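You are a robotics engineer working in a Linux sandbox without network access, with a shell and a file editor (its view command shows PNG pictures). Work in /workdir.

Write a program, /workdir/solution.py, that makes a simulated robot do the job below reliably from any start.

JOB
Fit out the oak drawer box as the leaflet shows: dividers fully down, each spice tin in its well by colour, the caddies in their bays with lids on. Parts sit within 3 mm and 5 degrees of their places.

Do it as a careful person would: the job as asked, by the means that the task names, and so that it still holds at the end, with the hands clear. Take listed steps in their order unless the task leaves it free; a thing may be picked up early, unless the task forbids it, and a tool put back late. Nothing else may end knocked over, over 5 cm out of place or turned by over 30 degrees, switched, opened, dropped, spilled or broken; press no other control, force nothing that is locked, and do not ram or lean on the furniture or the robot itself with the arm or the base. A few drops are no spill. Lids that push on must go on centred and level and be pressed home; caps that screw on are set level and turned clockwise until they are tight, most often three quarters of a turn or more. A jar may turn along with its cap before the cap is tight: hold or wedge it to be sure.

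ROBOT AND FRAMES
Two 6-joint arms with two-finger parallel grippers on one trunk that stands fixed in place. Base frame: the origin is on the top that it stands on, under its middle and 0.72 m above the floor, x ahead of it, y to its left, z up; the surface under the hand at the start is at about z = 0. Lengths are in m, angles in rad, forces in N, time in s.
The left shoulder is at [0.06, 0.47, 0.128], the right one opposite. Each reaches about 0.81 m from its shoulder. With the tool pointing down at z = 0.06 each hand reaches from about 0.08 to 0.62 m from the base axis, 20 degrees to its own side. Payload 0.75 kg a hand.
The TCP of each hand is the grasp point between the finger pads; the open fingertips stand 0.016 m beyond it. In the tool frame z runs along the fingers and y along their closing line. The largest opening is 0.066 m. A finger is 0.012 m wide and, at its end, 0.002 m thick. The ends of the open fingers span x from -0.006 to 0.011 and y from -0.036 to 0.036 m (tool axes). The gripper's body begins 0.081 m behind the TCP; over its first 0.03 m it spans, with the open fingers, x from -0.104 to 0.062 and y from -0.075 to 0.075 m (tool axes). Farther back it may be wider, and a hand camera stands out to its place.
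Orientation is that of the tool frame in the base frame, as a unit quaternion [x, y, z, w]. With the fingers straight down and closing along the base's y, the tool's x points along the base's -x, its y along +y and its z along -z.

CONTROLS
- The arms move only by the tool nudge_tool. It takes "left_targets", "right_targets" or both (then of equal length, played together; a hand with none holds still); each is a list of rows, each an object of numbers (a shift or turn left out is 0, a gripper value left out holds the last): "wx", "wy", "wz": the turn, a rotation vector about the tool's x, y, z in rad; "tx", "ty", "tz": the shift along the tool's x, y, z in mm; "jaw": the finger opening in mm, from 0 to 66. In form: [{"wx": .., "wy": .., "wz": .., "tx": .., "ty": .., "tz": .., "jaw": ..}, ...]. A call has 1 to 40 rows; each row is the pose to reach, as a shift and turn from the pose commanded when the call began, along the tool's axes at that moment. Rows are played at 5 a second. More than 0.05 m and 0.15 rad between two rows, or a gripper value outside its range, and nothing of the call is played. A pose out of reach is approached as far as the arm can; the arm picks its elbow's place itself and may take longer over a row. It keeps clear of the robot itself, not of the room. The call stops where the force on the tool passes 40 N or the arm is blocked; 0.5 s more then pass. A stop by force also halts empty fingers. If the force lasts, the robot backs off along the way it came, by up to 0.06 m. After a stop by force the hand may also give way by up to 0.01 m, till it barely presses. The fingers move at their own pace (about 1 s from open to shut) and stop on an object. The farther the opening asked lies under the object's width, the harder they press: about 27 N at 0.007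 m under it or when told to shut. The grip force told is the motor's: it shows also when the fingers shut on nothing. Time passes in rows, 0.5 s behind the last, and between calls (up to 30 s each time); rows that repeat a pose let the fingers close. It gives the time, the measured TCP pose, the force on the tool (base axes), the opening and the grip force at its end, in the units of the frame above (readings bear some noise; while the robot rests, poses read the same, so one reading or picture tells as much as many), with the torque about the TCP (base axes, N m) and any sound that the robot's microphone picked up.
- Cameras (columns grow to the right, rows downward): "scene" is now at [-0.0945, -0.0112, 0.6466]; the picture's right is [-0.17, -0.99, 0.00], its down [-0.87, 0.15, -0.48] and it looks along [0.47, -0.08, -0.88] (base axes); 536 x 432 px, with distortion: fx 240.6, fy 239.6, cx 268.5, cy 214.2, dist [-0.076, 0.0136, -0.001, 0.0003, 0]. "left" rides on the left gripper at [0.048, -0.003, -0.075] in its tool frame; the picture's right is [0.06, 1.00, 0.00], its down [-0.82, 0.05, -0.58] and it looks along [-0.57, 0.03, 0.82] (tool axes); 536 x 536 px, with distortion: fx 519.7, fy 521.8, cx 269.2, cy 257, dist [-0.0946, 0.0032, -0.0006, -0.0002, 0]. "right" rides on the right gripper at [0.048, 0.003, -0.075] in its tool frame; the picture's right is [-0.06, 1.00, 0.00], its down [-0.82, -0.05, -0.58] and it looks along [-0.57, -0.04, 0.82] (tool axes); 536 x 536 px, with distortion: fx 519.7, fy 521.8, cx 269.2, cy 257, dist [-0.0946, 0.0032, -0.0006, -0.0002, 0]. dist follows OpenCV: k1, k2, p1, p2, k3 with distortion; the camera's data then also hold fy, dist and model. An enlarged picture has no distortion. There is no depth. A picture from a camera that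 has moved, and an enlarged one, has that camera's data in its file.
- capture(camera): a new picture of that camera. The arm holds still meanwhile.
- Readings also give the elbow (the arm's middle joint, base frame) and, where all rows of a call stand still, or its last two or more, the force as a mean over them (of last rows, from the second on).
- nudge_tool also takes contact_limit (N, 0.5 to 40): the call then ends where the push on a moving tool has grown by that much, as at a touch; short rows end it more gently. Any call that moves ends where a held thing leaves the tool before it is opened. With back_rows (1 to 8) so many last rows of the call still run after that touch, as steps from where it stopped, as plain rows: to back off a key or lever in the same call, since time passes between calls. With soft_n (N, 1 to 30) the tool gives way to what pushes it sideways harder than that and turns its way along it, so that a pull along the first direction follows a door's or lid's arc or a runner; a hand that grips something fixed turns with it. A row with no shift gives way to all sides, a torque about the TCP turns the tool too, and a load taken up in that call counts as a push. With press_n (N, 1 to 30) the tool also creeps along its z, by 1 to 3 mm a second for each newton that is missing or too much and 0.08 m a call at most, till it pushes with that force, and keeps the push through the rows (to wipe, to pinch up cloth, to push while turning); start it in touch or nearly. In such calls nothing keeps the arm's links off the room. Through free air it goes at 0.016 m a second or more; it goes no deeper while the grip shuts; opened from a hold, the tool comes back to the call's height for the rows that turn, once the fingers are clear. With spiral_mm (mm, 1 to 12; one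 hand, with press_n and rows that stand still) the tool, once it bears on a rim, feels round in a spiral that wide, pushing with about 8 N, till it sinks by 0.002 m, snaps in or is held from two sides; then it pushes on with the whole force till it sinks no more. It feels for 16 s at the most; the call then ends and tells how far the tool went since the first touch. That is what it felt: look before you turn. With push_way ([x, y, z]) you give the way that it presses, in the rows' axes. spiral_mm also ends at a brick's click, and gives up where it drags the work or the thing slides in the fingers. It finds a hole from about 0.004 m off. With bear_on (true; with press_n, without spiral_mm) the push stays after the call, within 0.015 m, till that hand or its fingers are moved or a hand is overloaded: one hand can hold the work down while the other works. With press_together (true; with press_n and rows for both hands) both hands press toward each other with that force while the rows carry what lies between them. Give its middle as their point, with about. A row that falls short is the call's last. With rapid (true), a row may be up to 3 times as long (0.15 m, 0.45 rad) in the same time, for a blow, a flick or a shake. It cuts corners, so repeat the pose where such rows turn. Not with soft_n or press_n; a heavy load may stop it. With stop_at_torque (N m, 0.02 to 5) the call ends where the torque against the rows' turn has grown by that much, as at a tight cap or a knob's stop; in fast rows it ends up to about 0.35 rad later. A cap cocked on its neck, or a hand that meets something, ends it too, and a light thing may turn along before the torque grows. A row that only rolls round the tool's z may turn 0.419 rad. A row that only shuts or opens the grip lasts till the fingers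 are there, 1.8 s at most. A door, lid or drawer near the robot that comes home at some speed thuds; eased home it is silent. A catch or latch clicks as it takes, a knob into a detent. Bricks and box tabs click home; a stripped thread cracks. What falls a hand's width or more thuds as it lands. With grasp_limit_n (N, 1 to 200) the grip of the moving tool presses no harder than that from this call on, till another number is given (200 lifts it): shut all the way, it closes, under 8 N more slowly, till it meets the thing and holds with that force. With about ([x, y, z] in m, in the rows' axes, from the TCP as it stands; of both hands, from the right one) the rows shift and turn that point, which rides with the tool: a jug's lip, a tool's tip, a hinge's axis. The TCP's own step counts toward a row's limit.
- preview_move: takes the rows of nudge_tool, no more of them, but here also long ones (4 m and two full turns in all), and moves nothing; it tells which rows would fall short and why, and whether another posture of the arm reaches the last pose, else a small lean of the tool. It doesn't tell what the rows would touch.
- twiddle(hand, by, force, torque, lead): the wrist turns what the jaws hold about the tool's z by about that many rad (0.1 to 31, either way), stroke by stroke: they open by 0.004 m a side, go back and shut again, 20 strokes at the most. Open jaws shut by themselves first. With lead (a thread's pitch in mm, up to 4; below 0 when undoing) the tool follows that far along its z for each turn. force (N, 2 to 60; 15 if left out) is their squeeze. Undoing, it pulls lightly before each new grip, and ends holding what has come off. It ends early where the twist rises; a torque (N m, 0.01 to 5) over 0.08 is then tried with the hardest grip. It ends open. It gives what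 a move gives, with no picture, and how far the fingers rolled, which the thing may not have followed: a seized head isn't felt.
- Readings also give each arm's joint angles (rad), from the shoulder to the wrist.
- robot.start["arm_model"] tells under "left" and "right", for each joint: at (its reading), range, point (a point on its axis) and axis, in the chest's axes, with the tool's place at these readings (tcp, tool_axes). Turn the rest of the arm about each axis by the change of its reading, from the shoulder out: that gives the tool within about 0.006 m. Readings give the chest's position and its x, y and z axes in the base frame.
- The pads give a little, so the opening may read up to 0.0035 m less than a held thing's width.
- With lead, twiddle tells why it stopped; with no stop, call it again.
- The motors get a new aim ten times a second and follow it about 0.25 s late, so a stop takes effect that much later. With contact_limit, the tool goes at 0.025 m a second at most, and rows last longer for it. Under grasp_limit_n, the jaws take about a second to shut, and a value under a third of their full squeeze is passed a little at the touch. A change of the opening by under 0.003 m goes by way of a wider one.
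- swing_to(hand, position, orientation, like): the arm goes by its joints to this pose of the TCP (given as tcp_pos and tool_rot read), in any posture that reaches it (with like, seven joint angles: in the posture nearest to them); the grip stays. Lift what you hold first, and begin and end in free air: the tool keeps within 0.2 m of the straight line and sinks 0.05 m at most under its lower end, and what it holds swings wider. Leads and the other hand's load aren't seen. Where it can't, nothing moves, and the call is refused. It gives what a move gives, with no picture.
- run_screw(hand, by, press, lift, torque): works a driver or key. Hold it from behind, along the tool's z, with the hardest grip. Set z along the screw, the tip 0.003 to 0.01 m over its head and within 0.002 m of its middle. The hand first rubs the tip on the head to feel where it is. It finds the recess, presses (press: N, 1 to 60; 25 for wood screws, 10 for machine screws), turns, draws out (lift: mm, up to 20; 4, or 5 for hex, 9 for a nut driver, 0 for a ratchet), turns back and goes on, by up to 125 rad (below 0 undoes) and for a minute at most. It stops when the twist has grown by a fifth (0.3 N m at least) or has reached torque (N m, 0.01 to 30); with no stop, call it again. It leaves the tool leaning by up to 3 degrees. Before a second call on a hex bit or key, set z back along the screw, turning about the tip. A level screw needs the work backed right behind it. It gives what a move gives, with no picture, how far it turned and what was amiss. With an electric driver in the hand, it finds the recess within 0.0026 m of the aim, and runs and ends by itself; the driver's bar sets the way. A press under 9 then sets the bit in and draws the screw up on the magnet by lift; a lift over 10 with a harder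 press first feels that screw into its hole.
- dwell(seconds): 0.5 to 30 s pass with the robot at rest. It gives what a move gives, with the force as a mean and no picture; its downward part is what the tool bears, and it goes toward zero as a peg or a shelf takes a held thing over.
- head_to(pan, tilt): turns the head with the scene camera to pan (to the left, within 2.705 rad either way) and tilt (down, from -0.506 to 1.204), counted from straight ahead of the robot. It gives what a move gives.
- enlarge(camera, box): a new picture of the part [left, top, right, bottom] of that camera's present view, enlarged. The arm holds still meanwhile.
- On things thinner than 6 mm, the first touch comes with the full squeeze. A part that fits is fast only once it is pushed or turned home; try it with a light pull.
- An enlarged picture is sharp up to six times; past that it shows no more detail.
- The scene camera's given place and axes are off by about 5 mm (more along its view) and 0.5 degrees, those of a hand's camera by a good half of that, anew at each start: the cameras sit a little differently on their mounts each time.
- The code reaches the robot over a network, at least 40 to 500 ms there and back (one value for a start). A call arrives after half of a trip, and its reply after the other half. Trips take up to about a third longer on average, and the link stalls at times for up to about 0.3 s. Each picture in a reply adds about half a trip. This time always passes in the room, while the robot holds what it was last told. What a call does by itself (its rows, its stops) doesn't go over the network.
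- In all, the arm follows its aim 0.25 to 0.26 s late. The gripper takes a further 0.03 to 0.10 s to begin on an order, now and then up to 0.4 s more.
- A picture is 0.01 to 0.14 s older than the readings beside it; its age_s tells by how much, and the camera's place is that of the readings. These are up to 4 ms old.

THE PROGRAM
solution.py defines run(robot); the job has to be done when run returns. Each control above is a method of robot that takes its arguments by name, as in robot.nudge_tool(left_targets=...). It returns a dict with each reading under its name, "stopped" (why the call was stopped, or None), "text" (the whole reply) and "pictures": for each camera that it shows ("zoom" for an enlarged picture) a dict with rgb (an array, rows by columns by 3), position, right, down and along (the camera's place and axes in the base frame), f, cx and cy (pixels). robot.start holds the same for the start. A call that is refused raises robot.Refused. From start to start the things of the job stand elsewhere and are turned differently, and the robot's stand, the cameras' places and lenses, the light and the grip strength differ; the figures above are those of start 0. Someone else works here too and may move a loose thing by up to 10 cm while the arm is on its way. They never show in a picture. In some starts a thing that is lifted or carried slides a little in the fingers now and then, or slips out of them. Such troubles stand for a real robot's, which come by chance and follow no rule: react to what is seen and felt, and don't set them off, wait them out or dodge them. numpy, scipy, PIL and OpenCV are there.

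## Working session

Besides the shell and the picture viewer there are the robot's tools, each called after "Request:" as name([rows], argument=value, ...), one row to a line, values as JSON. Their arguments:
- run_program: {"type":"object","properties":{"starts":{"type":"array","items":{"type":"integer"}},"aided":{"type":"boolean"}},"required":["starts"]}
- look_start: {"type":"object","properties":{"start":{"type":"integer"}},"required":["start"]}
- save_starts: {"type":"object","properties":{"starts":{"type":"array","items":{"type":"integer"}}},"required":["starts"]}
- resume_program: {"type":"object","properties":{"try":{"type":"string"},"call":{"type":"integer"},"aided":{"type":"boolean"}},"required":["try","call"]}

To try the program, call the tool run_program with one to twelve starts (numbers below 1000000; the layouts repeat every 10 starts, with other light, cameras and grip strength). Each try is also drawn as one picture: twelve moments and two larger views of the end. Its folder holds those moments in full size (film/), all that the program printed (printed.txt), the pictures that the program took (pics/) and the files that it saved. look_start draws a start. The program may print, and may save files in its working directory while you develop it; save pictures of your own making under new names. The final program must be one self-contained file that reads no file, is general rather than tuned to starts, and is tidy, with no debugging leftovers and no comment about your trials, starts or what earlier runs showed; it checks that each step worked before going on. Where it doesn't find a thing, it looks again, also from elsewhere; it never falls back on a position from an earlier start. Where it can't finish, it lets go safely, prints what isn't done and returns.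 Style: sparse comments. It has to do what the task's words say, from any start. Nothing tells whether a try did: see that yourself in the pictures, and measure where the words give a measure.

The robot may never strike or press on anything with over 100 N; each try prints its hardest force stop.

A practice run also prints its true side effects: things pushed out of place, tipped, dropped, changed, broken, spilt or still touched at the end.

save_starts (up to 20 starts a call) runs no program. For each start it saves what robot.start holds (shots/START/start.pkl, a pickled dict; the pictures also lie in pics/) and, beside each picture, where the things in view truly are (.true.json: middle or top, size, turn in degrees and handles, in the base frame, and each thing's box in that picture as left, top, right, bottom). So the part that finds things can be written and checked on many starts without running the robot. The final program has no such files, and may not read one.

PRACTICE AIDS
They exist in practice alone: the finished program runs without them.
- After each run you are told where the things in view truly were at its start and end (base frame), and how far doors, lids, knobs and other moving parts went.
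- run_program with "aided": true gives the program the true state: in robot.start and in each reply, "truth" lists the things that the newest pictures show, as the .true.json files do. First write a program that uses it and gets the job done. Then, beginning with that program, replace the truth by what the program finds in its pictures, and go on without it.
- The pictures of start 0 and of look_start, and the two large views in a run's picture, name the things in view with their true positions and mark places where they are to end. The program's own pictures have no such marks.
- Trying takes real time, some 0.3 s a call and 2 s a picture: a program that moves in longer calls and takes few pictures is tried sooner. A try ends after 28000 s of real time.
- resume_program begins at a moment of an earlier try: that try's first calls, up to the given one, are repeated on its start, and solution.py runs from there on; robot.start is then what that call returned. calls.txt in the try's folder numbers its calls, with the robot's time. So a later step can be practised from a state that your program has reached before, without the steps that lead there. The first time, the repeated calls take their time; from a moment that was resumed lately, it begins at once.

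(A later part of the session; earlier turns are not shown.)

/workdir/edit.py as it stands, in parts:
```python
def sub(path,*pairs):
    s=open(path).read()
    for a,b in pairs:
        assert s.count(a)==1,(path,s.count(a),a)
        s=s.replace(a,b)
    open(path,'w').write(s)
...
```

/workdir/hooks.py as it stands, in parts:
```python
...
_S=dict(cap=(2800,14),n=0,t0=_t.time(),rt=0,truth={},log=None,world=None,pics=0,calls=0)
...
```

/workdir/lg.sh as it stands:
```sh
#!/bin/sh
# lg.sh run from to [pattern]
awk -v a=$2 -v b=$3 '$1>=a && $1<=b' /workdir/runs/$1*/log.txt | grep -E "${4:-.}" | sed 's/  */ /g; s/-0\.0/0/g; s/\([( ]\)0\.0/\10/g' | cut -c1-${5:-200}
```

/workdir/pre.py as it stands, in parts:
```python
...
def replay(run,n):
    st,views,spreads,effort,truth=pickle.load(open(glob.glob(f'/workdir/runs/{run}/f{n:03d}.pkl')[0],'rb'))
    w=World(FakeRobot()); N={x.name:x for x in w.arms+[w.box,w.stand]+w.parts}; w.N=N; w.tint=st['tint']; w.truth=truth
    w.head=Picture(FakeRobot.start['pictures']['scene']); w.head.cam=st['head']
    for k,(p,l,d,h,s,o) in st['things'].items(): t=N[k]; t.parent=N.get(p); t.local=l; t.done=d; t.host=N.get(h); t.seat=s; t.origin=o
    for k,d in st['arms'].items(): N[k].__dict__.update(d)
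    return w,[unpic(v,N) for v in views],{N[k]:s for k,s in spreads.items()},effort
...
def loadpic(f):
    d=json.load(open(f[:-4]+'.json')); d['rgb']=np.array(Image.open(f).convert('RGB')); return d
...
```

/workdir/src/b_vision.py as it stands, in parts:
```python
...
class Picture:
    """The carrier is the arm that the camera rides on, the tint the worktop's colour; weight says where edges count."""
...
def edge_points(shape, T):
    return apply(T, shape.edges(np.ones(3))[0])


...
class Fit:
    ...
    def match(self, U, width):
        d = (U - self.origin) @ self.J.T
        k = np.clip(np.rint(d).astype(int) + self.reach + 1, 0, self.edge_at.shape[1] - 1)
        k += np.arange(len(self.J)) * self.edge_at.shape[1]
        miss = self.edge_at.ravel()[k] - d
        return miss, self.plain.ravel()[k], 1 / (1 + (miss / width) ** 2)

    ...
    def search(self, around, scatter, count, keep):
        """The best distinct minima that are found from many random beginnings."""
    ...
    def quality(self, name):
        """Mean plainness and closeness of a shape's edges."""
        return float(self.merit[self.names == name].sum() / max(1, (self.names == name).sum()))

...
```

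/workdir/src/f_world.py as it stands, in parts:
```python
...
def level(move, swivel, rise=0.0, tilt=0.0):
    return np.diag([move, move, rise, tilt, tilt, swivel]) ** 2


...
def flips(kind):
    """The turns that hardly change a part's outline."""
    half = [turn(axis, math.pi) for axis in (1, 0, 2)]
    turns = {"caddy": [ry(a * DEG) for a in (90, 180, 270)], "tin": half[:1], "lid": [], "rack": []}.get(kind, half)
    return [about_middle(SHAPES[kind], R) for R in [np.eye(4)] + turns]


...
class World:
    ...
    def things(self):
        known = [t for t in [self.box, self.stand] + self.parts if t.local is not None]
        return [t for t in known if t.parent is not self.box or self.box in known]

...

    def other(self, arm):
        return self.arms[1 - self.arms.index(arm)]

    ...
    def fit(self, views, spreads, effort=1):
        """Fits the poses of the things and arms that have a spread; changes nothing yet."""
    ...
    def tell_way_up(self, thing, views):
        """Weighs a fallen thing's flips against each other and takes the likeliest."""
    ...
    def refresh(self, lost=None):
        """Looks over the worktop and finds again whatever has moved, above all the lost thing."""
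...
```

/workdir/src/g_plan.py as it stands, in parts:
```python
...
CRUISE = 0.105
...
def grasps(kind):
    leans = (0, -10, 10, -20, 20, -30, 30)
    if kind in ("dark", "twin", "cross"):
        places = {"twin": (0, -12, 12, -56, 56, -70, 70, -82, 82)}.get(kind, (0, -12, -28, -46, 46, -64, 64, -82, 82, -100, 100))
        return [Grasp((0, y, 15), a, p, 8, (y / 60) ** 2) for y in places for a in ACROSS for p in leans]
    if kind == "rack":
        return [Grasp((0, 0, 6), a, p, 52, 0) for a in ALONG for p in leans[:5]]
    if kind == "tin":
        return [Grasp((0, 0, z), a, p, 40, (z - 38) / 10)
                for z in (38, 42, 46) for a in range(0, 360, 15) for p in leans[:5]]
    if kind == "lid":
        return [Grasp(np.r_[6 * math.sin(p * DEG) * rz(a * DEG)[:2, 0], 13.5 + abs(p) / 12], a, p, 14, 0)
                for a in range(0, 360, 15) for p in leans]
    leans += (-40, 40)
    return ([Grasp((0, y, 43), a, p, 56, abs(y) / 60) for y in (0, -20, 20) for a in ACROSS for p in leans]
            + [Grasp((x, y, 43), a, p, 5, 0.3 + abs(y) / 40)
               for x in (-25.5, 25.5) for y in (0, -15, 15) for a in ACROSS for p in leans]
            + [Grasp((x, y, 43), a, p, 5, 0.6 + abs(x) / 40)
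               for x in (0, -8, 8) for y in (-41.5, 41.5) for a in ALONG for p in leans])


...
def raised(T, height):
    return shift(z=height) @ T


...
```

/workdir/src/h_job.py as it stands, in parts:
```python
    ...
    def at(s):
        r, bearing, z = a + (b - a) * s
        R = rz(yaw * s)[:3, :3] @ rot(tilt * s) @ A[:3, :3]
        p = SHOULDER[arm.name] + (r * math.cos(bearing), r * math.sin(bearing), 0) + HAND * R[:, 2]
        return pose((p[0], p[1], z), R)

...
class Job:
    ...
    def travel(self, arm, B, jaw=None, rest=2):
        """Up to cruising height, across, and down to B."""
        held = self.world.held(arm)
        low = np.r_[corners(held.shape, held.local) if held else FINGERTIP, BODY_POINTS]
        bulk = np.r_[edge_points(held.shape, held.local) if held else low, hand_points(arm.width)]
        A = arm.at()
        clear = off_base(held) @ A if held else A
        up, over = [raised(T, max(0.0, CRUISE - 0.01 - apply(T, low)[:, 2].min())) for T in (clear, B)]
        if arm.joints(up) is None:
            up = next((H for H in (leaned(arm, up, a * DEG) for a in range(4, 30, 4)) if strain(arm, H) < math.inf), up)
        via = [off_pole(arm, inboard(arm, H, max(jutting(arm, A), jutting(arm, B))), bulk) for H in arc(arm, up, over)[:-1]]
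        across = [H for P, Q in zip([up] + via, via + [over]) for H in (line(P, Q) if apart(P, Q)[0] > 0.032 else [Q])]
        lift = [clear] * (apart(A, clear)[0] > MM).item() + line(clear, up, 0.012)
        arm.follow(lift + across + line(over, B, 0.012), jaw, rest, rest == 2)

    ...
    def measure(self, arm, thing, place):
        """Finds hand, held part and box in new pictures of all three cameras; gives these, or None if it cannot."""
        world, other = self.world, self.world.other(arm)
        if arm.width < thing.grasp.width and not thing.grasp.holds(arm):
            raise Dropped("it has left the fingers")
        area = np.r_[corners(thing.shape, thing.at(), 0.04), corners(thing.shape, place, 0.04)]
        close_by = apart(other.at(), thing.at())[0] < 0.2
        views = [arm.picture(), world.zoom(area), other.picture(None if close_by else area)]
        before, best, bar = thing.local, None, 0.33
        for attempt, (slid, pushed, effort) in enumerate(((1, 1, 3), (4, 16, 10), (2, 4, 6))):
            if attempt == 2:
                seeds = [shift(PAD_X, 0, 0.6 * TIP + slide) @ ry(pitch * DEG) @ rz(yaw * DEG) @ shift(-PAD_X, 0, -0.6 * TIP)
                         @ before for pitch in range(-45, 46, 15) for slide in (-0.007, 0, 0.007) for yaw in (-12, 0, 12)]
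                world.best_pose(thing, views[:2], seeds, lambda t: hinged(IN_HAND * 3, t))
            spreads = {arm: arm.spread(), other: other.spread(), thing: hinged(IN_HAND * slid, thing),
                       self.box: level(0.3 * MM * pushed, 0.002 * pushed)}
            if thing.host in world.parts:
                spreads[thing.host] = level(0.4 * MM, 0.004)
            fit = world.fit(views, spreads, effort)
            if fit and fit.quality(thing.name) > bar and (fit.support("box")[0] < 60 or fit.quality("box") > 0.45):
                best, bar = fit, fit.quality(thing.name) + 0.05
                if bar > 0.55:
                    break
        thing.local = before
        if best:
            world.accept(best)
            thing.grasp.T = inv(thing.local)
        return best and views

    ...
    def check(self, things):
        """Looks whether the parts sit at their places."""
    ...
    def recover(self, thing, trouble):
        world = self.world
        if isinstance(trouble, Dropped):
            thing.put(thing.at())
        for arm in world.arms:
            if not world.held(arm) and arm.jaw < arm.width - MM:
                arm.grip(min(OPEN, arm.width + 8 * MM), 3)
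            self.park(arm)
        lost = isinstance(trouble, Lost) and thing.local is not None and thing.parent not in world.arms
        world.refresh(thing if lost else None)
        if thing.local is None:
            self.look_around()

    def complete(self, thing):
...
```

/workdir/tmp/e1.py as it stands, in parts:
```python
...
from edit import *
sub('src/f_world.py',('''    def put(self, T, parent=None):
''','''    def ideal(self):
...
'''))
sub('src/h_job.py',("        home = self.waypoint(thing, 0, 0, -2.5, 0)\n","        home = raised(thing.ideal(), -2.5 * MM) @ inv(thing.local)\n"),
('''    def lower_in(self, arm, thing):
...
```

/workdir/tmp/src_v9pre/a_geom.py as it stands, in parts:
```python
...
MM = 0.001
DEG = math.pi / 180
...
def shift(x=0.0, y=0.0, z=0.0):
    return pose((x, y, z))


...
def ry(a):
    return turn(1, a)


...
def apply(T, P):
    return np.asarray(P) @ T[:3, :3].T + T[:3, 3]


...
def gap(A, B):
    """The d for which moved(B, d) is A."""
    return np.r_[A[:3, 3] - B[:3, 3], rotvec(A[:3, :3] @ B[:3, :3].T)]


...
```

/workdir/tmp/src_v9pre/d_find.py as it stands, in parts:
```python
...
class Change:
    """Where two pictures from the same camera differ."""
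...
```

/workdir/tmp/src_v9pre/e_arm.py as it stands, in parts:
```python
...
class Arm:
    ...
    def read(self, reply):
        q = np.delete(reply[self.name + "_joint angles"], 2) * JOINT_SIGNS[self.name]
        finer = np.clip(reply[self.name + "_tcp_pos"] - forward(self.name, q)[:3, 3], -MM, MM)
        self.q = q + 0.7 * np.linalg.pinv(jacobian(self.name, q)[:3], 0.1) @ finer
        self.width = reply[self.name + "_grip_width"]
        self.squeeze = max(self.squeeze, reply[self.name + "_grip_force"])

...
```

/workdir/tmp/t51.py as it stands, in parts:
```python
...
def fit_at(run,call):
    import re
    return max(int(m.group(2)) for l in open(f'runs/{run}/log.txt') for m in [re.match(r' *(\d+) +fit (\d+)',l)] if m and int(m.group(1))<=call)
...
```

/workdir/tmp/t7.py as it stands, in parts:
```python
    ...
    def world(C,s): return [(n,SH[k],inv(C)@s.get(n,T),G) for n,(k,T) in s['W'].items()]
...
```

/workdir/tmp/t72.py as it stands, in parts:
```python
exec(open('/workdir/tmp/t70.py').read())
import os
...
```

View /workdir/tmp/a.png

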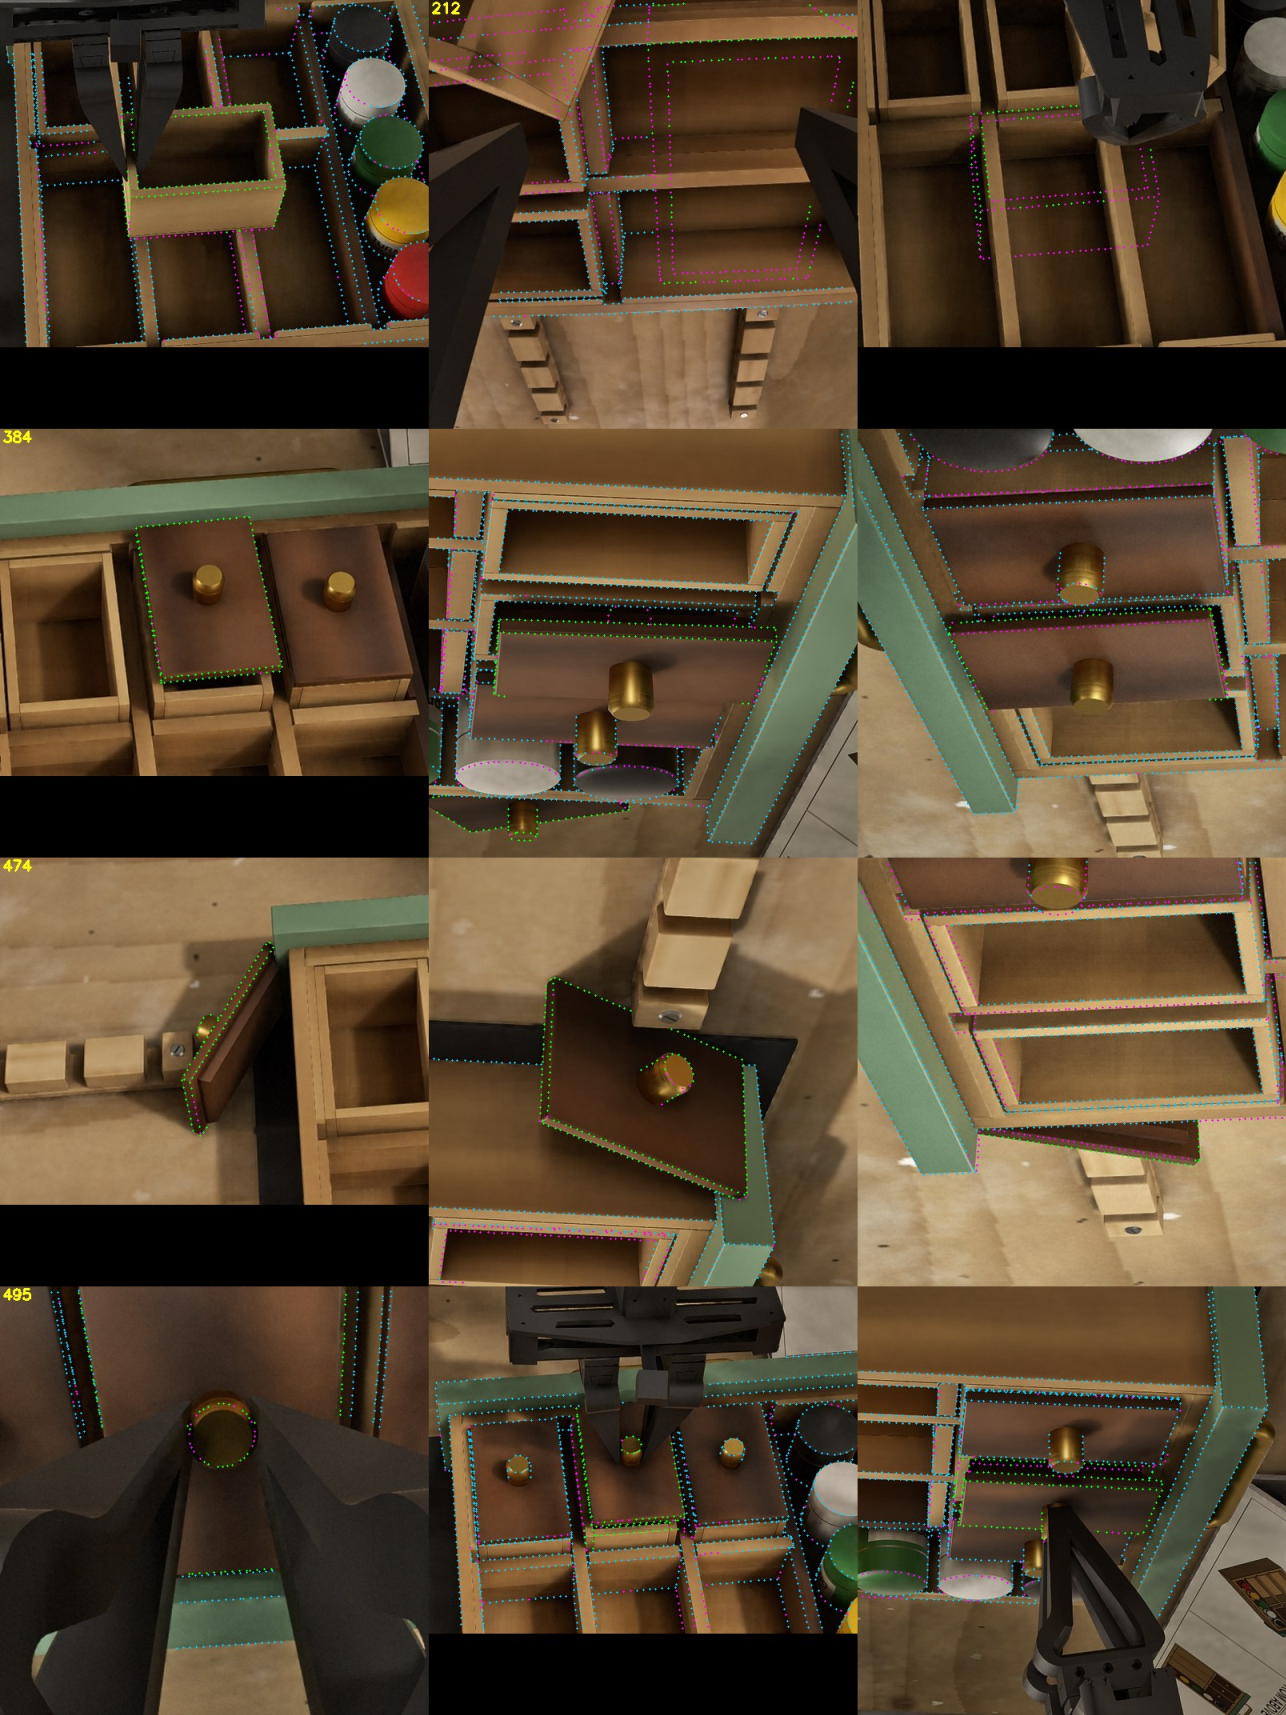

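```bash
cd /workdir && ./lg.sh 032_start146 876 925 . 270
```

```text
 876 fit 479 lid 2(1.3 0.1 0)(0 0 0.4)[103:94 117:93 117:97 q66] box(0 0.4)(0)[267:99 384:97 259:84 q70] left(-0.3 0.1 -0.1)(0.1 0 -0.1) right(0.1 0.1 -0.2)(0 0 0) 0.9s
 876 fit 480 lid 2(-0.6 -0.4 0.4)(-0.2 0.6 -0.2)[102:90 117:90 118:97 q67] box(0 0.4)(0)[266:99 384:97 260:84 q70] left(-0.3 0 -0.1)(0.1 0 -0.1) right(0.1 0.1 -0.3)(0.1 0 0) 1.2s
 876 CHECK lid 2 True off(0.1 0.9 0)(0 0 0.2) est-true(0.4 0.6 -0.1)
 876 PLAN lid 3 R(-0,-1,14|10) cost 0.5 1.2s real 1836 robot 1587
 879 r MOVE 16 err (0.7 -0.3 0.6)(-0.1 0 0) q (-0 2 -4 -2 3 0) F (2 1 1) w66.0
 880 fit 481 lid 3(0.2 -0.9 -0.3)(0 0 -0.2)[141:89 q63] right(-0.3 0.5 1.0)(0 0 0) 0.1s
 881 r move 4 err (0.8 0.1 1.0)(0 -0.1 -0.2) q (-0 -1 -3 -0 3 3) F (2 1 0) w36.0
 882 r move 4 err (0.1 -0.1 0.3)(0 0 0) q (-1 -0 -1 1 2 -1) F (-0 -1 -1) w36.0
 883 r grip 2.0 -> 13.3 33N
 885 r MOVE 29 err (-0.6 -0.9 1.7)(0.2 0 0.2) q (-1 -7 5 2 -1 -5) F (-3 -3 -2) w13.3
 888 fit 482 right(-0.7 0.9 0.9)(0 0 0) left(0 -0.1 -0.4)(0 0 0) lid 3(-0.1 0 -1.0)(-0.5 0.4 -0.1)[87:90 89:93 115:96 q62] box(-0.1 0.1)(0)[30:97 265:97 341:95 q74] caddy(1.7 0.8 0)(0 0 0.1)[0:0 60:63 110:76 q48] 1.7s
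 888 MEAS off(1.3 -0.7 24.1)(-0.3 0.8 0.1) est-true(0.2 0.2 0.9)
 889 r move 3 err (-0.6 -0.6 1.0)(0 -0.1 0.2) q (1 -3 2 -2 2 -2) F (-2 -3 -1) w13.3
 890 r move 4 err (-0.5 1.3 4.1)(0.3 0 -0.1) q (1 -5 -6 3 5 3) F (3 4 8) w13.3
 893 fit 483 right(0.6 -0.8 -0.7)(-0.2 -0.3 0) left(0.1 -0.4 -0.2)(0 0 0) lid 3(0 -0.8 -0.5)(1.7 0.2 0)[88:90 89:76 115:88 q59] box(0 0)(0)[50:100 240:95 318:95 q75] caddy(0.2 0.5 0)(0 0 0.1)[0:0 51:84 70:61 q54] 1.7s
 893 MEAS off(3.2 1.6 5.2)(0.1 -1.5 0.1) est-true(0.6 0.3 0)
 893 STAGE 6 0 BLOCKED off(3.2 1.6 5.2)(0.1 -1.5 0.1) 
 894 r move 2 err (-0.6 0 -0.9)(-0.2 -0.1 0) q (2 1 2 -3 -1 3) F (1 2 -0) w13.2
 897 fit 484 right(-0.1 0.1 0)(-0.2 0 0) left(0.1 -0.1 -0.1)(0 0 0) lid 3(0.2 0.3 -0.2)(-0.8 0.1 -0.3)[86:80 91:82 115:92 q60] box(0 0.1)(0)[48:100 238:96 319:97 q76] caddy(0.3 0.1 0)(0 0 0)[0:0 59:68 72:67 q47] 1.8s
 897 MEAS off(2.9 0.8 7.8)(0 0.5 0.3) est-true(0.7 0.6 -0.4)
 898 r move 2 err (-0.9 -0.8 -0.1)(0 0.1 0.1) q (-0 -3 6 1 -2 -3) F (-1 -1 -1) w13.2
 899 r move 4 err (-0.3 0.9 3.5)(0.3 -0.2 -0.1) q (1 -5 -4 1 3 3) F (0 0 6) w13.4
 902 fit 485 right(0 0 0)(-0.1 -0.1 0) left(0.1 0 0)(0 0 0) lid 3(-0.1 -0.6 -0.3)(1.5 0 0.3)[90:93 92:79 115:90 q59] box(0 -0.1)(0)[49:100 244:95 318:96 q75] caddy(-0.2 0 0)(0 0 0)[0:0 56:82 70:81 q53] 1.2s
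 902 MEAS off(3.1 1.7 5.4)(0.2 -1.3 -0.1) est-true(0.6 0.4 0.2)
 902 STAGE 6 1 BLOCKED off(3.1 1.7 5.4)(0.2 -1.3 -0.1) 
 903 r move 2 err (0.6 -0.1 -0.1)(0.1 -0.2 0) q (-0 -1 2 -2 -5 0) F (2 3 1) w13.4
 906 fit 486 right(0.2 0.1 0)(-0.1 0 0) left(0.1 0.1 -0.1)(0 0 0) lid 3(0.5 0.4 -0.2)(-0.5 -0.1 0)[85:85 90:91 116:94 q65] box(0.1 0.1)(0)[48:100 241:96 320:97 q75] caddy(0.6 -0.2 0)(0 0 0.1)[0:0 72:75 72:56 q44] 1.7s
 906 MEAS off(3.0 2.0 8.5)(0.2 0.6 0) est-true(-0.2 -0.3 0.4)
 907 r move 2 err (-1.0 -0.8 -0.1)(-0.1 0 -0.2) q (1 -3 6 -1 -2 4) F (-2 -3 -2) w13.3
 908 r move 4 err (0.5 0.6 4.9)(0.3 -0.2 -0.2) q (-0 -7 -6 0 6 4) F (-1 -1 4) w13.4
 911 fit 487 right(-0.3 -0.1 0)(-0.1 0 0) left(0 -0.1 0)(0 0 0) lid 3(-0.4 -0.3 0.2)(0.3 0.1 0)[89:88 91:87 115:90 q62] box(0 0)(0)[49:100 244:96 316:97 q75] caddy(0.2 0.2 0)(0 0 0.1)[0:0 58:81 69:84 q53] 1.9s
 911 MEAS off(3.3 2.2 6.0)(0.1 -0.1 0.1) est-true(0.1 -0.1 -0.1)
 911 STAGE 6 2 BLOCKED off(3.3 2.2 6.0)(0.1 -0.1 0.1) 
 912 r move 2 err (-0.2 -0.3 0)(-0.1 0.1 -0.2) q (-1 0 -0 1 2 3) F (1 0 0) w13.4
 915 fit 488 right(-0.2 0.3 -0.2)(0 0 0) left(0 0 0)(0 0 0) lid 3(-0.1 0.2 0.1)(-0.5 0 -0.1)[90:89 89:76 115:91 q60] box(0 0)(0)[48:100 245:96 321:96 q75] caddy(-0.2 0 0)(0 0 -0.1)[0:0 72:83 76:78 q52] 1.7s
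 915 MEAS off(4.9 2.4 8.4)(-0.2 0.4 0) est-true(0.8 0.2 0.3)
 916 r move 2 err (0.1 -1.7 -0.4)(-0.2 0.1 -0.2) q (-3 -2 5 0 1 2) F (-3 -3 -3) w13.3
 917 r move 1 err (-0.1 -0.9 -0.4)(-0.2 0.2 0.1) q (-1 1 -0 0 4 -2) F (0 0 -1) w13.3
 918 r move 4 err (0.3 0.1 4.4)(0.2 -0.1 0.1) q (-0 -6 -6 -0 8 -1) F (0 -1 4) w13.4
 921 fit 489 right(-0.2 -0.2 0.1)(-0.1 0 0) left(-0.1 0 0)(0 0 0) lid 3(0.1 0 0)(0.1 -0.1 -0.1)[88:89 89:78 115:96 q61] box(0 0)(0)[47:100 237:96 318:96 q75] caddy(-0.1 0 0)(0 0 0)[0:0 72:81 73:58 q48] 1.7s
 921 MEAS off(4.6 2.9 6.1)(0.2 0.1 0.4) est-true(0.4 0.6 -0.1)
 921 STAGE 6 3 BLOCKED off(4.6 2.9 6.1)(0.2 0.1 0.4) 
 922 r move 2 err (0 -0.4 0.5)(0 0.1 0.2) q (-1 -0 -1 0 3 -4) F (1 -0 -1) w13.4
 925 fit 490 right(0.1 0.2 -0.2)(0 -0.1 0.1) left(-0.1 0.1 0)(0 0 0) lid 3(0.2 0.2 -0.3)(-0.2 0.2 0.3)[87:85 90:97 115:94 q63] box(-0.1 0)(0)[48:100 245:96 323:96 q75] caddy(0.3 0 0)(0 0 0)[0:0 71:79 73:75 q46] 1.2s
 925 MEAS off(3.0 0.8 9.3)(-0.2 0.1 0.2) est-true(-0.2 -0.4 0.2)
```

```bash
cd /workdir && cat src/d_find.py; ./lg.sh 032_start146 750 777 "SEARCH|WAYS" 100 | head -40
```

```text
# ---------------------------------------------------------------- finding things

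CELL = 2 * MM
WORKTOP = np.array([[-0.08, -0.84], [0.76, 0.72]])


def likeness(log_rgb, colour):
    mean, spread = COLOURS[colour]
    c = np.stack([log_rgb[..., 0] - log_rgb[..., 1], log_rgb[..., 2] - log_rgb[..., 1], log_rgb.mean(-1)], -1)
    return np.exp(-0.5 * (((c - mean) / spread) ** 2).sum(-1))


class Overhead:
    """A picture redrawn from straight above for any height, so that shapes can be slid over it."""

    WAYS, PAD = 12, 120

    def __init__(self, picture):
        self.picture, self.eye = picture, picture.cam[:3, 3]
        w, h = picture.width, picture.height
        rays = picture.rays([(0, 0), (w, 0), (0, h), (w, h), (w / 2, h / 2)]) @ picture.cam[:3, :3].T
        feet = self.eye[:2] + rays[:, :2] * self.eye[2] / np.maximum(-rays[:, 2:], 0.05)
        self.low, high = np.maximum(feet.min(0), WORKTOP[0]), np.minimum(feet.max(0), WORKTOP[1])
        self.middle = np.clip(feet[-1], self.low, high)
        self.grid = np.stack(np.meshgrid(*[np.arange(a, b, CELL) for a, b in zip(self.low, high)]), -1)
        self.layers = {}

    def plane(self, z):
        return np.dstack([self.grid, np.full(self.grid.shape[:2], z)])

    def colours(self, z):
        uv = self.picture.project(apply(inv(self.picture.cam), self.plane(z)))
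        return sample(self.picture.log, uv) - self.picture.tint, self.picture.inside(uv) * sample(self.picture.weight, uv)

    def layer(self, z):
        """For each direction, a padded map of how plain (0 to 255) an edge runs that way."""
        if z not in self.layers:
            view, seen = self.colours(z)
            vivid = view + 1.5 * (view - view.mean(-1, keepdims=True))
            gx, gy = [cv2.Sobel(vivid, cv2.CV_32F, i, 1 - i, scale=0.25) for i in (1, 0)]
            power = (gx * gx + gy * gy).mean(-1)
            plain = seen * power / (cv2.dilate(power, np.ones((3, 3), np.uint8)) + 0.08 ** 2)
            across = np.arctan2((2 * gx * gy).mean(-1), (gx * gx - gy * gy).mean(-1))
            maps = []
            for k in range(self.WAYS):
                m = (plain * np.maximum(-np.cos(across - 2 * math.pi * k / self.WAYS), 0) ** 3).astype(np.float32)
                m = 0.3 * m + 0.7 * cv2.dilate(m, np.ones((3, 3), np.uint8))
                maps.append(np.pad(np.rint(255 * m).astype(np.uint8), self.PAD))
            self.layers[z] = maps
        return self.layers[z]

    def outside(self, outlines):
        free = np.ones(self.grid.shape[:2], np.float32)
        for outline in outlines:
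            cv2.fillConvexPoly(free, cv2.convexHull(np.rint((outline[:, :2] - self.low) / CELL).astype(np.int32)), 0.0)
        return free

    def stamp(self, group):
        """Some visible level edge points of a group of (shape, pose), in order round it: height, cell, direction."""
        here = shift(*self.middle)
        found = []
        for shape, T in group:
            eye = apply(inv(here @ T), self.eye)
            P, along, _ = shape.edges(eye)
            keep = np.flatnonzero(np.abs(along @ T[2, :3]) < 0.5)[::1 + len(P) // 400]
            keep = keep[~shape.hides(eye, P[keep])]
            found.append(np.c_[apply(T, P[keep]), along[keep] @ T[:2, :3].T])
        E = np.concatenate(found)
        heights, counts = np.unique(np.rint(E[:, 2] / 0.006) * 0.006, return_counts=True)
        levels = heights[np.argsort(-counts)[:2]]
        E = E[np.argsort(np.arctan2(E[:, 1], E[:, 0]))][np.linspace(0, len(E) - 1, 80).astype(int)]
        z = levels[np.abs(E[:, 2:3] - levels).argmin(1)]
        sight = E[:, :3] + here[:3, 3] - self.eye
        cells = np.rint((E[:, :2] + sight[:, :2] * ((z - E[:, 2]) / sight[:, 2])[:, None]) / CELL).astype(int)
        ways = np.rint(np.arctan2(E[:, 4], E[:, 3]) / math.pi * self.WAYS).astype(int) % self.WAYS
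        return z, np.clip(cells + self.PAD, 0, 2 * self.PAD), ways

    def candidates(self, group, colour, yaws, count, chance):
        """The likeliest poses of the group among the given turns and all shifts; chance weighs the places."""
        h, w = self.grid.shape[:2]
        best, best_yaw = np.zeros((2, h, w))
        for a in yaws:
            sides = np.zeros((5, h, w), np.uint16)
            heights, cells, ways = self.stamp([(s, rz(a) @ T) for s, T in group])
            for i, (z, (x, y), way) in enumerate(zip(heights, cells, ways)):
                sides[i // 16] += self.layer(z)[way][y:y + h, x:x + w]
            score = (0.14 * sides.sum(0, dtype=np.uint16) + 0.3 * sides.min(0)) / (16 * 255)
            best_yaw[score > best] = a
            best = np.maximum(best, score)
        tone = cv2.blur(likeness(self.colours(0.8 * heights.max())[0], colour), (17, 17))
        if colour == "oak":
            tone = cv2.dilate(tone, np.ones((21, 21), np.uint8))  # the hollow parts are dark inside
        best = np.ascontiguousarray(best * np.minimum(0.15 + tone, 0.6) / 0.6 * chance)
        out = []
        for _ in range(count):
            row, column = np.unravel_index(best.argmax(), best.shape)
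            out.append((best[row, column], shift(*self.grid[row, column]) @ rz(best_yaw[row, column])))
            cv2.circle(best, (int(column), int(row)), 9, 0.0, -1)
        return out

    def cells(self, P, z):
        """Where the sight lines to points cross the padded map of height z."""
        sight = P - self.eye
        return (P[..., :2] + sight[..., :2] * (z - P[..., 2:]) / sight[..., 2:] - self.low) / CELL + self.PAD

    def agreement(self, shape, T, shifts, blur, z=0.05):
        """How well the edges bear out a shape at any pose T, for each of the shifts."""
        if (z, blur) not in self.layers:
            kernel = np.ones((blur, blur), np.uint8)
            self.layers[z, blur] = np.array([cv2.GaussianBlur(cv2.dilate(m, kernel), (0, 0), blur / 2.5) for m in self.layer(z)])
        edges, eye = self.layers[z, blur], apply(inv(T), self.eye)
        P, along, _ = shape.edges(eye)
        keep = np.arange(0, len(P), 1 + len(P) // 70)
        keep = keep[~shape.hides(eye, P[keep])]
        a, b = [self.cells(apply(T, P[keep] + k * along[keep]), z) for k in (0, MM)]
        ways = np.rint(np.arctan2(*(b - a).T[::-1]) / math.pi * self.WAYS) % self.WAYS
        middle, strides = apply(T, P.mean(0)), (1, edges.shape[2])
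        moves, back = np.unique(np.rint(self.cells(middle + shifts, z) - self.cells(middle, z)) @ strides, return_inverse=True)
        index = (np.rint(a) @ strides + ways * edges[0].size)[:, None] + moves
        return edges.take(index.astype(int), mode="clip").mean(0)[back]


def any_way_up(maps, shape, T):
    """The likeliest poses of a shape near T however it is tilted, from coarse to fine."""
    rng, P = np.random.default_rng(0), corners(shape, np.eye(4))
    centre = pose(P.mean(0))
    slim = np.ptp(P[:, 1]) > 0.15
    wide, narrow = np.array([(0.2, 0.7, 0.2), (0.05, 0.2, 0.05)] if slim else [2.0, 0.13])
    best = [T @ centre]
    for tries, turns, reach, step, blur, keep in ((1500, wide, 9, 5, 3, 40), (12, narrow, 2, 4, 2, 15), (14, narrow / 2, 2, 2, 1, 4)):
        shifts = (np.indices([2 * reach + 1] * 3).reshape(3, -1).T - reach) * step * MM
        rated = []
        for B in best:
            tried = []
            for i in range(tries):
                C = B @ pose(R=rot(rng.normal(size=3) * turns * (i > 0)))
                score = sum(m.agreement(shape, C @ inv(centre), shifts, blur) for m in maps)
                score[apply(C @ inv(centre), P)[:, 2].min() + shifts[:, 2] < -0.012] = 0
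                tried.append((score.max(), pose(shifts[score.argmax()]) @ C))
            rated += sorted(tried, key=lambda x: -x[0])[:keep if len(best) == 1 else 1]
        best = [C for _, C in sorted(rated, key=lambda x: -x[0])[:keep]]
    return [C @ inv(centre) for C in best]


class Change:
    """Where two pictures from the same camera differ."""

    def __init__(self, before, after):
        self.picture = after
        difference = after.log - before.log
        difference = np.abs(difference - np.median(difference.reshape(-1, 3), 0)).max(2)
        self.changed = cv2.blur((difference > 0.06).astype(np.float32), (5, 5))

    def at(self, P):
        return np.minimum(1.0, 1.3 * sample(self.changed, self.picture.project(apply(inv(self.picture.cam), P))))


def best_map(maps, T):
    return min(maps, key=lambda m: np.abs(m.picture.project(apply(inv(m.picture.cam), T[:3, 3]))
                                          / (m.picture.width, m.picture.height) - 0.5).max())


def colour_match(picture, shape, T, colour):
    """How much of the shape's visible area has the colour."""
    back = inv(picture.cam)
    outline = picture.project(apply(back @ T, shape.edges(apply(inv(T), picture.cam[:3, 3]))[0]))
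    lo, hi = outline.min(0), outline.max(0)
    uv = np.stack(np.meshgrid(np.linspace(lo[0], hi[0], 30), np.linspace(lo[1], hi[1], 30)), -1).reshape(-1, 2)
    uv = uv[picture.inside(uv)]
    if len(uv):
        far = picture.rays(uv) * 2
        uv = uv[~unhidden(far, [(shape, back @ T, -MM)])]
    return float(likeness(sample(picture.log, uv) - picture.tint, colour).mean()) if len(uv) > 10 else 0.0
 770 SEARCH lid 2 1 (315 -94 72) q0.22
 770 SEARCH lid 2 1 (312 -92 33) q0.19
 770 SEARCH lid 2 1 (299 -86 78) q0.28
 770 SEARCH lid 2 1 (316 -93 64) q0.23
 770 SEARCH lid 2 1 (311 -96 43) q0.20
 770 SEARCH lid 2 1 (305 -70 71) q0.27
 770 SEARCH lid 2 1 (315 -93 68) q0.48
 770 SEARCH lid 2 1 (315 -93 77) q0.48
 770 SEARCH lid 2 1 (315 -93 68) q0.49
 770 SEARCH lid 2 1 (315 -94 66) q0.39
 772 SEARCH lid 2 1 (371 -613 10) q0.11
 772 SEARCH lid 2 1 (404 -554 35) q0.28
 772 SEARCH lid 2 1 (421 -555 29) q0.32
 772 SEARCH lid 2 1 (417 -557 33) q0.29
 772 SEARCH lid 2 1 (411 -553 26) q0.31
 774 SEARCH lid 2 1 (497 -332 16) q0.26
 774 SEARCH lid 2 1 (556 -332 55) q0.32
 774 SEARCH lid 2 1 (519 -319 59) q0.38
 774 SEARCH lid 2 1 (548 -363 65) q0.34
 774 SEARCH lid 2 1 (545 -382 55) q0.38
 777 WAYS lid 2 [464] turned 0
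```

```bash
cd /workdir && sed -n 90,130p hooks.py | cut -c1-420; ls runs/032_start156/d*.pkl runs/032_start146/d*.pkl; cat drops.py | cut -c1-300; grep -l "DropRobot" tmp/*.py; grep -c "STOP(.* 50)" runs/0[23]*/log.txt | grep -v ":0"
```

```text
    return ' UNEXPLAINED '+' '.join(o) if o else ''
_wrap(World,'refresh',None,lambda w,r,x,lost=None:LOG('REFRESH',lost and lost.local is not None and _d(gap(lost.at(),np.eye(4))),'missing',[t.name for t in w.parts if t.local is None],_truth(w)))
_wrap(World,'survey',None,lambda w,r,x:LOG('SURVEY',' '.join(t.name[:3]+_f(t.at()[:3,3],p=0) for t in w.things()),'fix',_d(gap(w.head_fix,np.eye(4))),_truth(w)))
VERBOSE=True
_run=run
def run(robot):
    try: _run(_Rec(robot))
    except (Exception,_Cap): LOG(_tb.format_exc()); print(_tb.format_exc()[-30:])
    print('real %.0f robot %.0f pics %d calls %d'%(_t.time()-_S['t0'],_S['rt'],_S['pics'],_S['calls']))
def _twu(w,r,x,thing,views): LOG('  WAYS',thing.name,[round(v) for _,v in thing.ways],'turned %.0f'%(apart(x,thing.local)[1]/DEG))
_wrap(World,'tell_way_up',lambda w,t,v:t.local,_twu)
_wrap(Job,'wedged',None,lambda j,r,x,t:r and LOG('  STAGE W 0,0 BLOCKED'))


# ======================= development: let parts go to collect pictures of fallen parts
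def _collect(job):
    w=job.world; rng=np.random.default_rng(int(w.head.rgb.sum())%100000); k=0
    first=int(rng.integers(0,2))
    order=[w.dividers[0]]+[w.dividers[i] for i in (1,)]+w.caddies[:2]+[w.tins[i] for i in rng.permutation(5)[:3]]+[w.lids[0]]
    for thing in order:
        try:
            P=Planner(w,thing); T=thing.at()
            c,arm,g=min(((P.picking(a,g,T)+g.cost+(9 if thing.kind=='caddy' and g.width<.03 else 0),a,g) for a,g in P.holds),key=lambda x:x[0])
            if c>20: continue
            job.pick(arm,thing,g); A=arm.at()
            tilt={'tin':.55,'caddy':.6,'lid':.3}.get(thing.kind,0)
            B=raised(A,.07)
            if tilt: C=B@ry(rng.choice([-1,1])*tilt) if thing.kind=='tin' or rng.random()<.3 else B@rx(rng.choice([-1,1])*tilt)
            else: C=B@shift(y=rng.choice([-1,1])*rng.uniform(.001,.008))
            arm.follow(line(A,B,.012)+line(B,C))
            last=thing.at(); arm.grip(OPEN,3); thing.put(last); job.park(arm)
            thing.local=None
            maps=w.overview(); truth=list(_S['truth'])
            area=corners(thing.shape,raised(last,-last[2,3]),.08)
            views=w.views(area); truth+=list(_S['truth']); job.world.robot.capture(camera='scene'); truth+=list(_S['truth'])
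            known=[corners(x.shape,x.at()).mean(0) for x in w.things()]+_S.setdefault('gone',[])
            new=[t for t in truth if 'box' not in t['name'] and min(np.linalg.norm(c-t['centre']) for c in known)>.016 and ({'dark':'dark g','twin':'twin','cross':'cross','caddy':'oak caddy','lid':'lid'}.get(thing.kind,thing.colour)) in t['name']]
            close=[]
            if new:
                _S['gone'].append(np.array(new[0]['centre']))
                close=[w.zoom(np.array(new[0]['centre'])+np.array([[x,y,z] for x in(-1,1) for y in(-1,1) for z in(-.4,.4)])*(.14 if thing in w.dividers else .06))]
            k+=1
            _pk.dump(dict(state=_state(w),name=thing.name,last=last,maps=[_pic(m.picture) for m in maps],views=[_pic(v) for v in views],close=[_pic(v) for v in close],truth=new[:1],fix=w.head_fix),open(f'd{k}.pkl','wb'))
            LOG('DROP',k,thing.name,_f(T[:3,3],p=0),new and (_f(new[0]['centre'],p=0),_f(new[0]['foot_top_z'],p=0),new[0]['yaw']))
        except Trouble as e:
            LOG('DROP failed',thing.name,e)
            for a in w.arms:
                if w.held(a): a.grip(OPEN,3); w.held(a).put(w.held(a).at())
                job.park(a)
    for t in w.parts: t.done=True
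Job.fit_out=_collect
tmp/t30.py
runs/032_start156/log.txt:1ls: cannot access 'runs/032_start156/d*.pkl': No such file or directory
ls: cannot access 'runs/032_start146/d*.pkl': No such file or directory
```

```bash
cd /workdir && ls runs/032_start156/pics/*scene.png | tail -12 | tr '\n' ' '; cat > tmp/t73.py <<'E'
exec(open('/workdir/pre.py').read())
fs=sorted(glob.glob('runs/032_start156/pics/*scene.png')); i=[k for k,f in enumerate(fs) if '590_' in f][0]
a,b=[Picture(loadpic(f)) for f in fs[i:i+2]]; c=Change(a,b)
cv2.imwrite('tmp/a.png',np.hstack([a.rgb[...,::-1],b.rgb[...,::-1],np.dstack([c.changed*255]*3).astype(np.uint8)]))
E
python tmp/t73.py
```

```text
runs/032_start156/pics/383_scene.png runs/032_start156/pics/411_scene.png runs/032_start156/pics/429_scene.png runs/032_start156/pics/442_scene.png runs/032_start156/pics/461_scene.png runs/032_start156/pics/488_scene.png runs/032_start156/pics/519_scene.png runs/032_start156/pics/553_scene.png runs/032_start156/pics/577_scene.png runs/032_start156/pics/590_scene.png runs/032_start156/pics/611_scene.png runs/032_start156/pics/631_scene.png 
```

View /workdir/tmp/a.png

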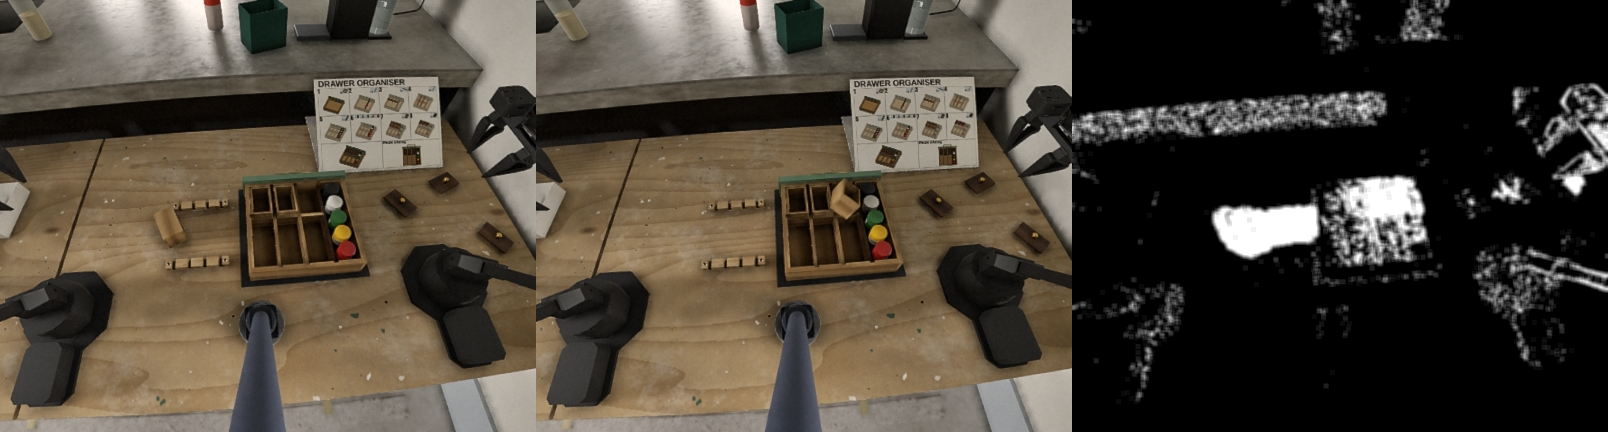

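```bash
cd /workdir && python - <<'E'
from edit import sub
sub('src/h_job.py',
('''        up, over = [raised(T, max(0.0, CRUISE - 0.01 - apply(T, low)[:, 2].min())) for T in (clear, B)]
''','''        height = np.clip(self.world.tallest() + 0.012, CRUISE - 0.01, CRUISE + 0.04)
        up, over = [raised(T, max(0.0, height - apply(T, low)[:, 2].min())) for T in (clear, B)]
'''),
('''        world.refresh(thing if lost else None)
''','''        world.refresh(thing if lost else None)
        if thing.failures and thing.kind == "lid":
            self.check([thing.host])
'''))
sub('src/f_world.py',
('''    def other(self, arm):''','''    def tallest(self):
        return max((edge_points(t.shape, t.at())[:, 2].max() for t in self.things() if t.parent not in self.arms), default=0)

    def other(self, arm):'''),
('''    turns = {"caddy": [ry(a * DEG) for a in (90, 180, 270)], "tin": half[:1], "lid": [], "rack": []}.get(kind, half)
''','''    if kind == "lid":
        return [np.eye(4), shift(z=16.4 * MM) @ half[0]]
    turns = {"caddy": [ry(a * DEG) for a in (90, 180, 270)], "tin": half[:1], "rack": []}.get(kind, half)
'''))
E
grep -n "flips(" src/*.py; cat > tmp/t74.py <<'E'
exec(open('/workdir/tmp/t70.py').read())
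import re
for f in sorted(glob.glob('runs/03[12]*/log.txt')):
  r=f.split('/')[1]
  for l in open(f):
    if 'WAYS lid' in l:
      call=int(l.split()[0]); name='lid '+l.split()[3]
      w,views,sp,_=replay(r,fit_at(r,call)); t=w.N[name]; z=t.at()[2,2]; t.ways=[[F,0] for F in flips('lid')]; w.tell_way_up(t,views)
      print(r,call,'%.2f -> %.2f'%(z,t.at()[2,2]),[round(v) for _,v in t.ways])
E
export OMP_NUM_THREADS=1; python tmp/t74.py
```

```text
src/f_world.py:54:def flips(kind):
src/f_world.py:400:            score = self.best_pose(thing, views, [seed @ F for F in flips(thing.kind)], tumbled, 3)
src/f_world.py:460:        thing.ways = [[F, 2.5 * np.sum(((thing.local @ F) * last)[:3, axes])] for F in flips(thing.kind)]
src/g_plan.py:114:                + [g.turned(F) for g in outer for F in flips(kind)])
src/g_plan.py:128:    return [g.turned(F) for g in out for F in flips(kind)[:2]]
src/g_plan.py:138:    return [g.turned(F) for g in out for F in flips(kind)[:2]]
031_start130 751 1.00 -> 1.00 [346, 217]
031_start130 756 1.00 -> 1.00 [375, 289]
031_start132 541 1.00 -> 1.00 [373, 281]
031_start132 546 1.00 -> 1.00 [355, 310]
031_start133 680 1.00 -> 1.00 [217, 182]
031_start133 685 1.00 -> 1.00 [344, 298]
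031_start133 700 1.00 -> 1.00 [358, 316]
031_start134 700 1.00 -> 1.00 [579, 481]
031_start134 705 1.00 -> 1.00 [311, 274]
031_start135 646 1.00 -> 1.00 [377, 303]
031_start135 651 1.00 -> 1.00 [385, 343]
031_start136 631 1.00 -> 1.00 [345, 196]
031_start136 636 1.00 -> 1.00 [275, 214]
031_start137 719 1.00 -> 1.00 [309, 212]
031_start137 724 1.00 -> 1.00 [298, 234]
031_start138 754 1.00 -> 1.00 [227, 179]
031_start138 759 1.00 -> 1.00 [302, 258]
031_start209 760 1.00 -> 1.00 [280, 221]
031_start209 765 1.00 -> 1.00 [236, 159]
032_start138 724 1.00 -> 1.00 [179, 155]
032_start138 729 1.00 -> 1.00 [264, 223]
032_start139 692 1.00 -> 1.00 [239, 160]
032_start139 698 1.00 -> 1.00 [192, 150]
032_start146 777 -1.00 -> 1.00 [533, 456]
032_start146 814 -0.47 -> 0.49 [420, 400]
032_start146 848 0.05 -> 0.00 [419, 372]
032_start146 853 0.00 -> 0.00 [256, 219]
032_start149 634 1.00 -> 1.00 [344, 265]
032_start149 639 1.00 -> 1.00 [317, 278]
```

```bash
cd /workdir && grep "CHECK caddy" runs/032_start146/log.txt; cat > tmp/t75.py <<'E'
exec(open('/workdir/tmp/t70.py').read())
for n in (482,484,486,487):
  for sig in (.4,.8):
    w,views,sp,eff=replay('032_start146',n); h=w.N['lid 3'].host; o=gap(h.local,h.seat)[:2]*1e3; h.local=h.seat; sp[h]=level(sig*MM,.004)
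    f=w.fit(views,sp,eff); print(n,sig,o,gap(f.poses[h.name],h.seat)[:2]*1e3,'%.2f'%f.quality(h.name))
E
export OMP_NUM_THREADS=1; python tmp/t75.py; python - <<'E'
import glob,re,collections
c=collections.Counter(); q=[]
for f in sorted(glob.glob('/workdir/runs/0[23]*/log.txt')):
    cur=None;n=0
    for l in open(f):
        m=re.search(r'PLAN (\w+)',l)
        if m: cur=m.group(1); n=0
        if cur=='lid' and 'STAGE 6' in l:
            n+=1
            if ' ok' in l: c[n]+=1; n=0
print(c)
E
```

```text
 616   CHECK caddy 1 True off(0.3 -0.2 0.0)(0.0 0.0 -0.2) est-true(0.6 -0.4 0.0)
 682   CHECK caddy 2 True off(-0.4 1.0 0.0)(0.0 0.0 -0.0) est-true(0.9 -0.2 0.0)
 714   CHECK caddy 3 True off(1.0 -0.0 0.0)(0.0 0.0 -0.0) est-true(-0.3 -0.3 0.0)
482 0.4 [ 1.   -0.04] [-1.38  0.81] 0.68
482 0.8 [ 1.   -0.04] [-1.58  0.85] 0.69
484 0.4 [2.84 1.27] [0.14 1.05] 0.45
484 0.8 [2.84 1.27] [-1.06  1.17] 0.54
486 0.4 [2.94 1.43] [0.19 1.03] 0.47
486 0.8 [2.94 1.43] [-1.08  1.11] 0.58
487 0.4 [3.52 1.25] [0.33 1.12] 0.49
487 0.8 [3.52 1.25] [-1.18  1.26] 0.61
Counter({1: 77, 2: 3, 3: 1, 4: 1})
```

```bash
cd /workdir && cat > tmp/t76.py <<'E'
exec(open('/workdir/tmp/t70.py').read())
import re
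R=[]
for f in sorted(glob.glob('runs/03[12]*/log.txt')):
  r=f.split('/')[1]
  if '146' in r: continue
  for l in open(f):
    m=re.match(r' *\d+ +fit (\d+) .* lid \d.*box.*caddy',l)
    if m:
      w,views,sp,eff=replay(r,int(m.group(1))); h=[t for t in sp if t in w.caddies][0]; o=gap(h.local,h.seat)[:2]*1e3
      a=w.fit(views,sp,eff); h.local=h.seat; sp[h]=level(.9*MM,.006); b=w.fit(views,sp,eff)
      R.append(np.r_[o,gap(a.poses[h.name],h.seat)[:2]*1e3,gap(b.poses[h.name],h.seat)[:2]*1e3,a.quality(h.name),b.quality(h.name)])
      if np.abs(R[-1][2:4]-R[-1][4:6]).max()>.6: print(r,m.group(1),R[-1],flush=True)
R=np.array(R); print(len(R),(R[:,2:4]-R[:,:2]).std(0),(R[:,4:6]-R[:,:2]).std(0),(R[:,4:6]-R[:,2:4]).std(0),R[:,6:].mean(0))
E
export OMP_NUM_THREADS=1; timeout 560 python tmp/t76.py
```

```text
031_start132 158 [ 0.89 -0.36  0.98 -0.84  0.97  0.17  0.7   0.69]
031_start132 163 [-0.4  -0.56 -0.79 -0.74 -0.9  -0.04  0.75  0.73]
031_start134 198 [ 0.66 -0.4   0.89 -0.49  0.88  1.11  0.72  0.75]
031_start134 203 [ 0.37 -0.12  1.05  0.09 -1.22  1.15  0.77  0.93]
031_start138 326 [-0.16 -0.94 -0.5  -0.75  0.18 -0.71  0.57  0.6 ]
031_start209 201 [0.76 0.4  0.7  1.39 1.4  1.68 0.64 0.7 ]
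032_start139 223 [-0.96 -0.34 -1.58 -0.01 -0.05  1.08  0.6   0.64]
032_start149 211 [ 0.11 -0.33  0.17 -0.09  0.87  0.21  0.7   0.75]
032_start149 216 [-0.27 -1.11 -0.24 -0.98 -1.68 -0.85  0.67  0.76]
76 [0.33 0.28] [0.45 0.4 ] [0.4  0.28] [0.68 0.69]
```

```bash
cd /workdir && python - <<'E'
from edit import sub
sub('src/h_job.py',
('''        if thing.failures and thing.kind == "lid":
            self.check([thing.host])
''',''),
('''            if thing.host in world.parts:
                spreads[thing.host] = level(0.4 * MM, 0.004)
''','''            if thing.host in world.parts:
                if thing.failures:  # the rack or caddy may be anywhere within its play
                    thing.host.local = thing.host.seat
                spreads[thing.host] = level((0.9 if thing.failures else 0.4) * MM, 0.004)
'''))
E
cat >> inject.py <<'E'
def CHOOSE(w,rng): return [w.rack]*int(rng.random()<.5)+[w.caddies[i] for i in rng.permutation(3)[:1]]+[w.lids[i] for i in rng.permutation(3)[:2]]
EARLY=.4
_S['cap']=(3500,20)
E
./build.sh hooks.py inject.py
```

```text
2643 solution.py
```

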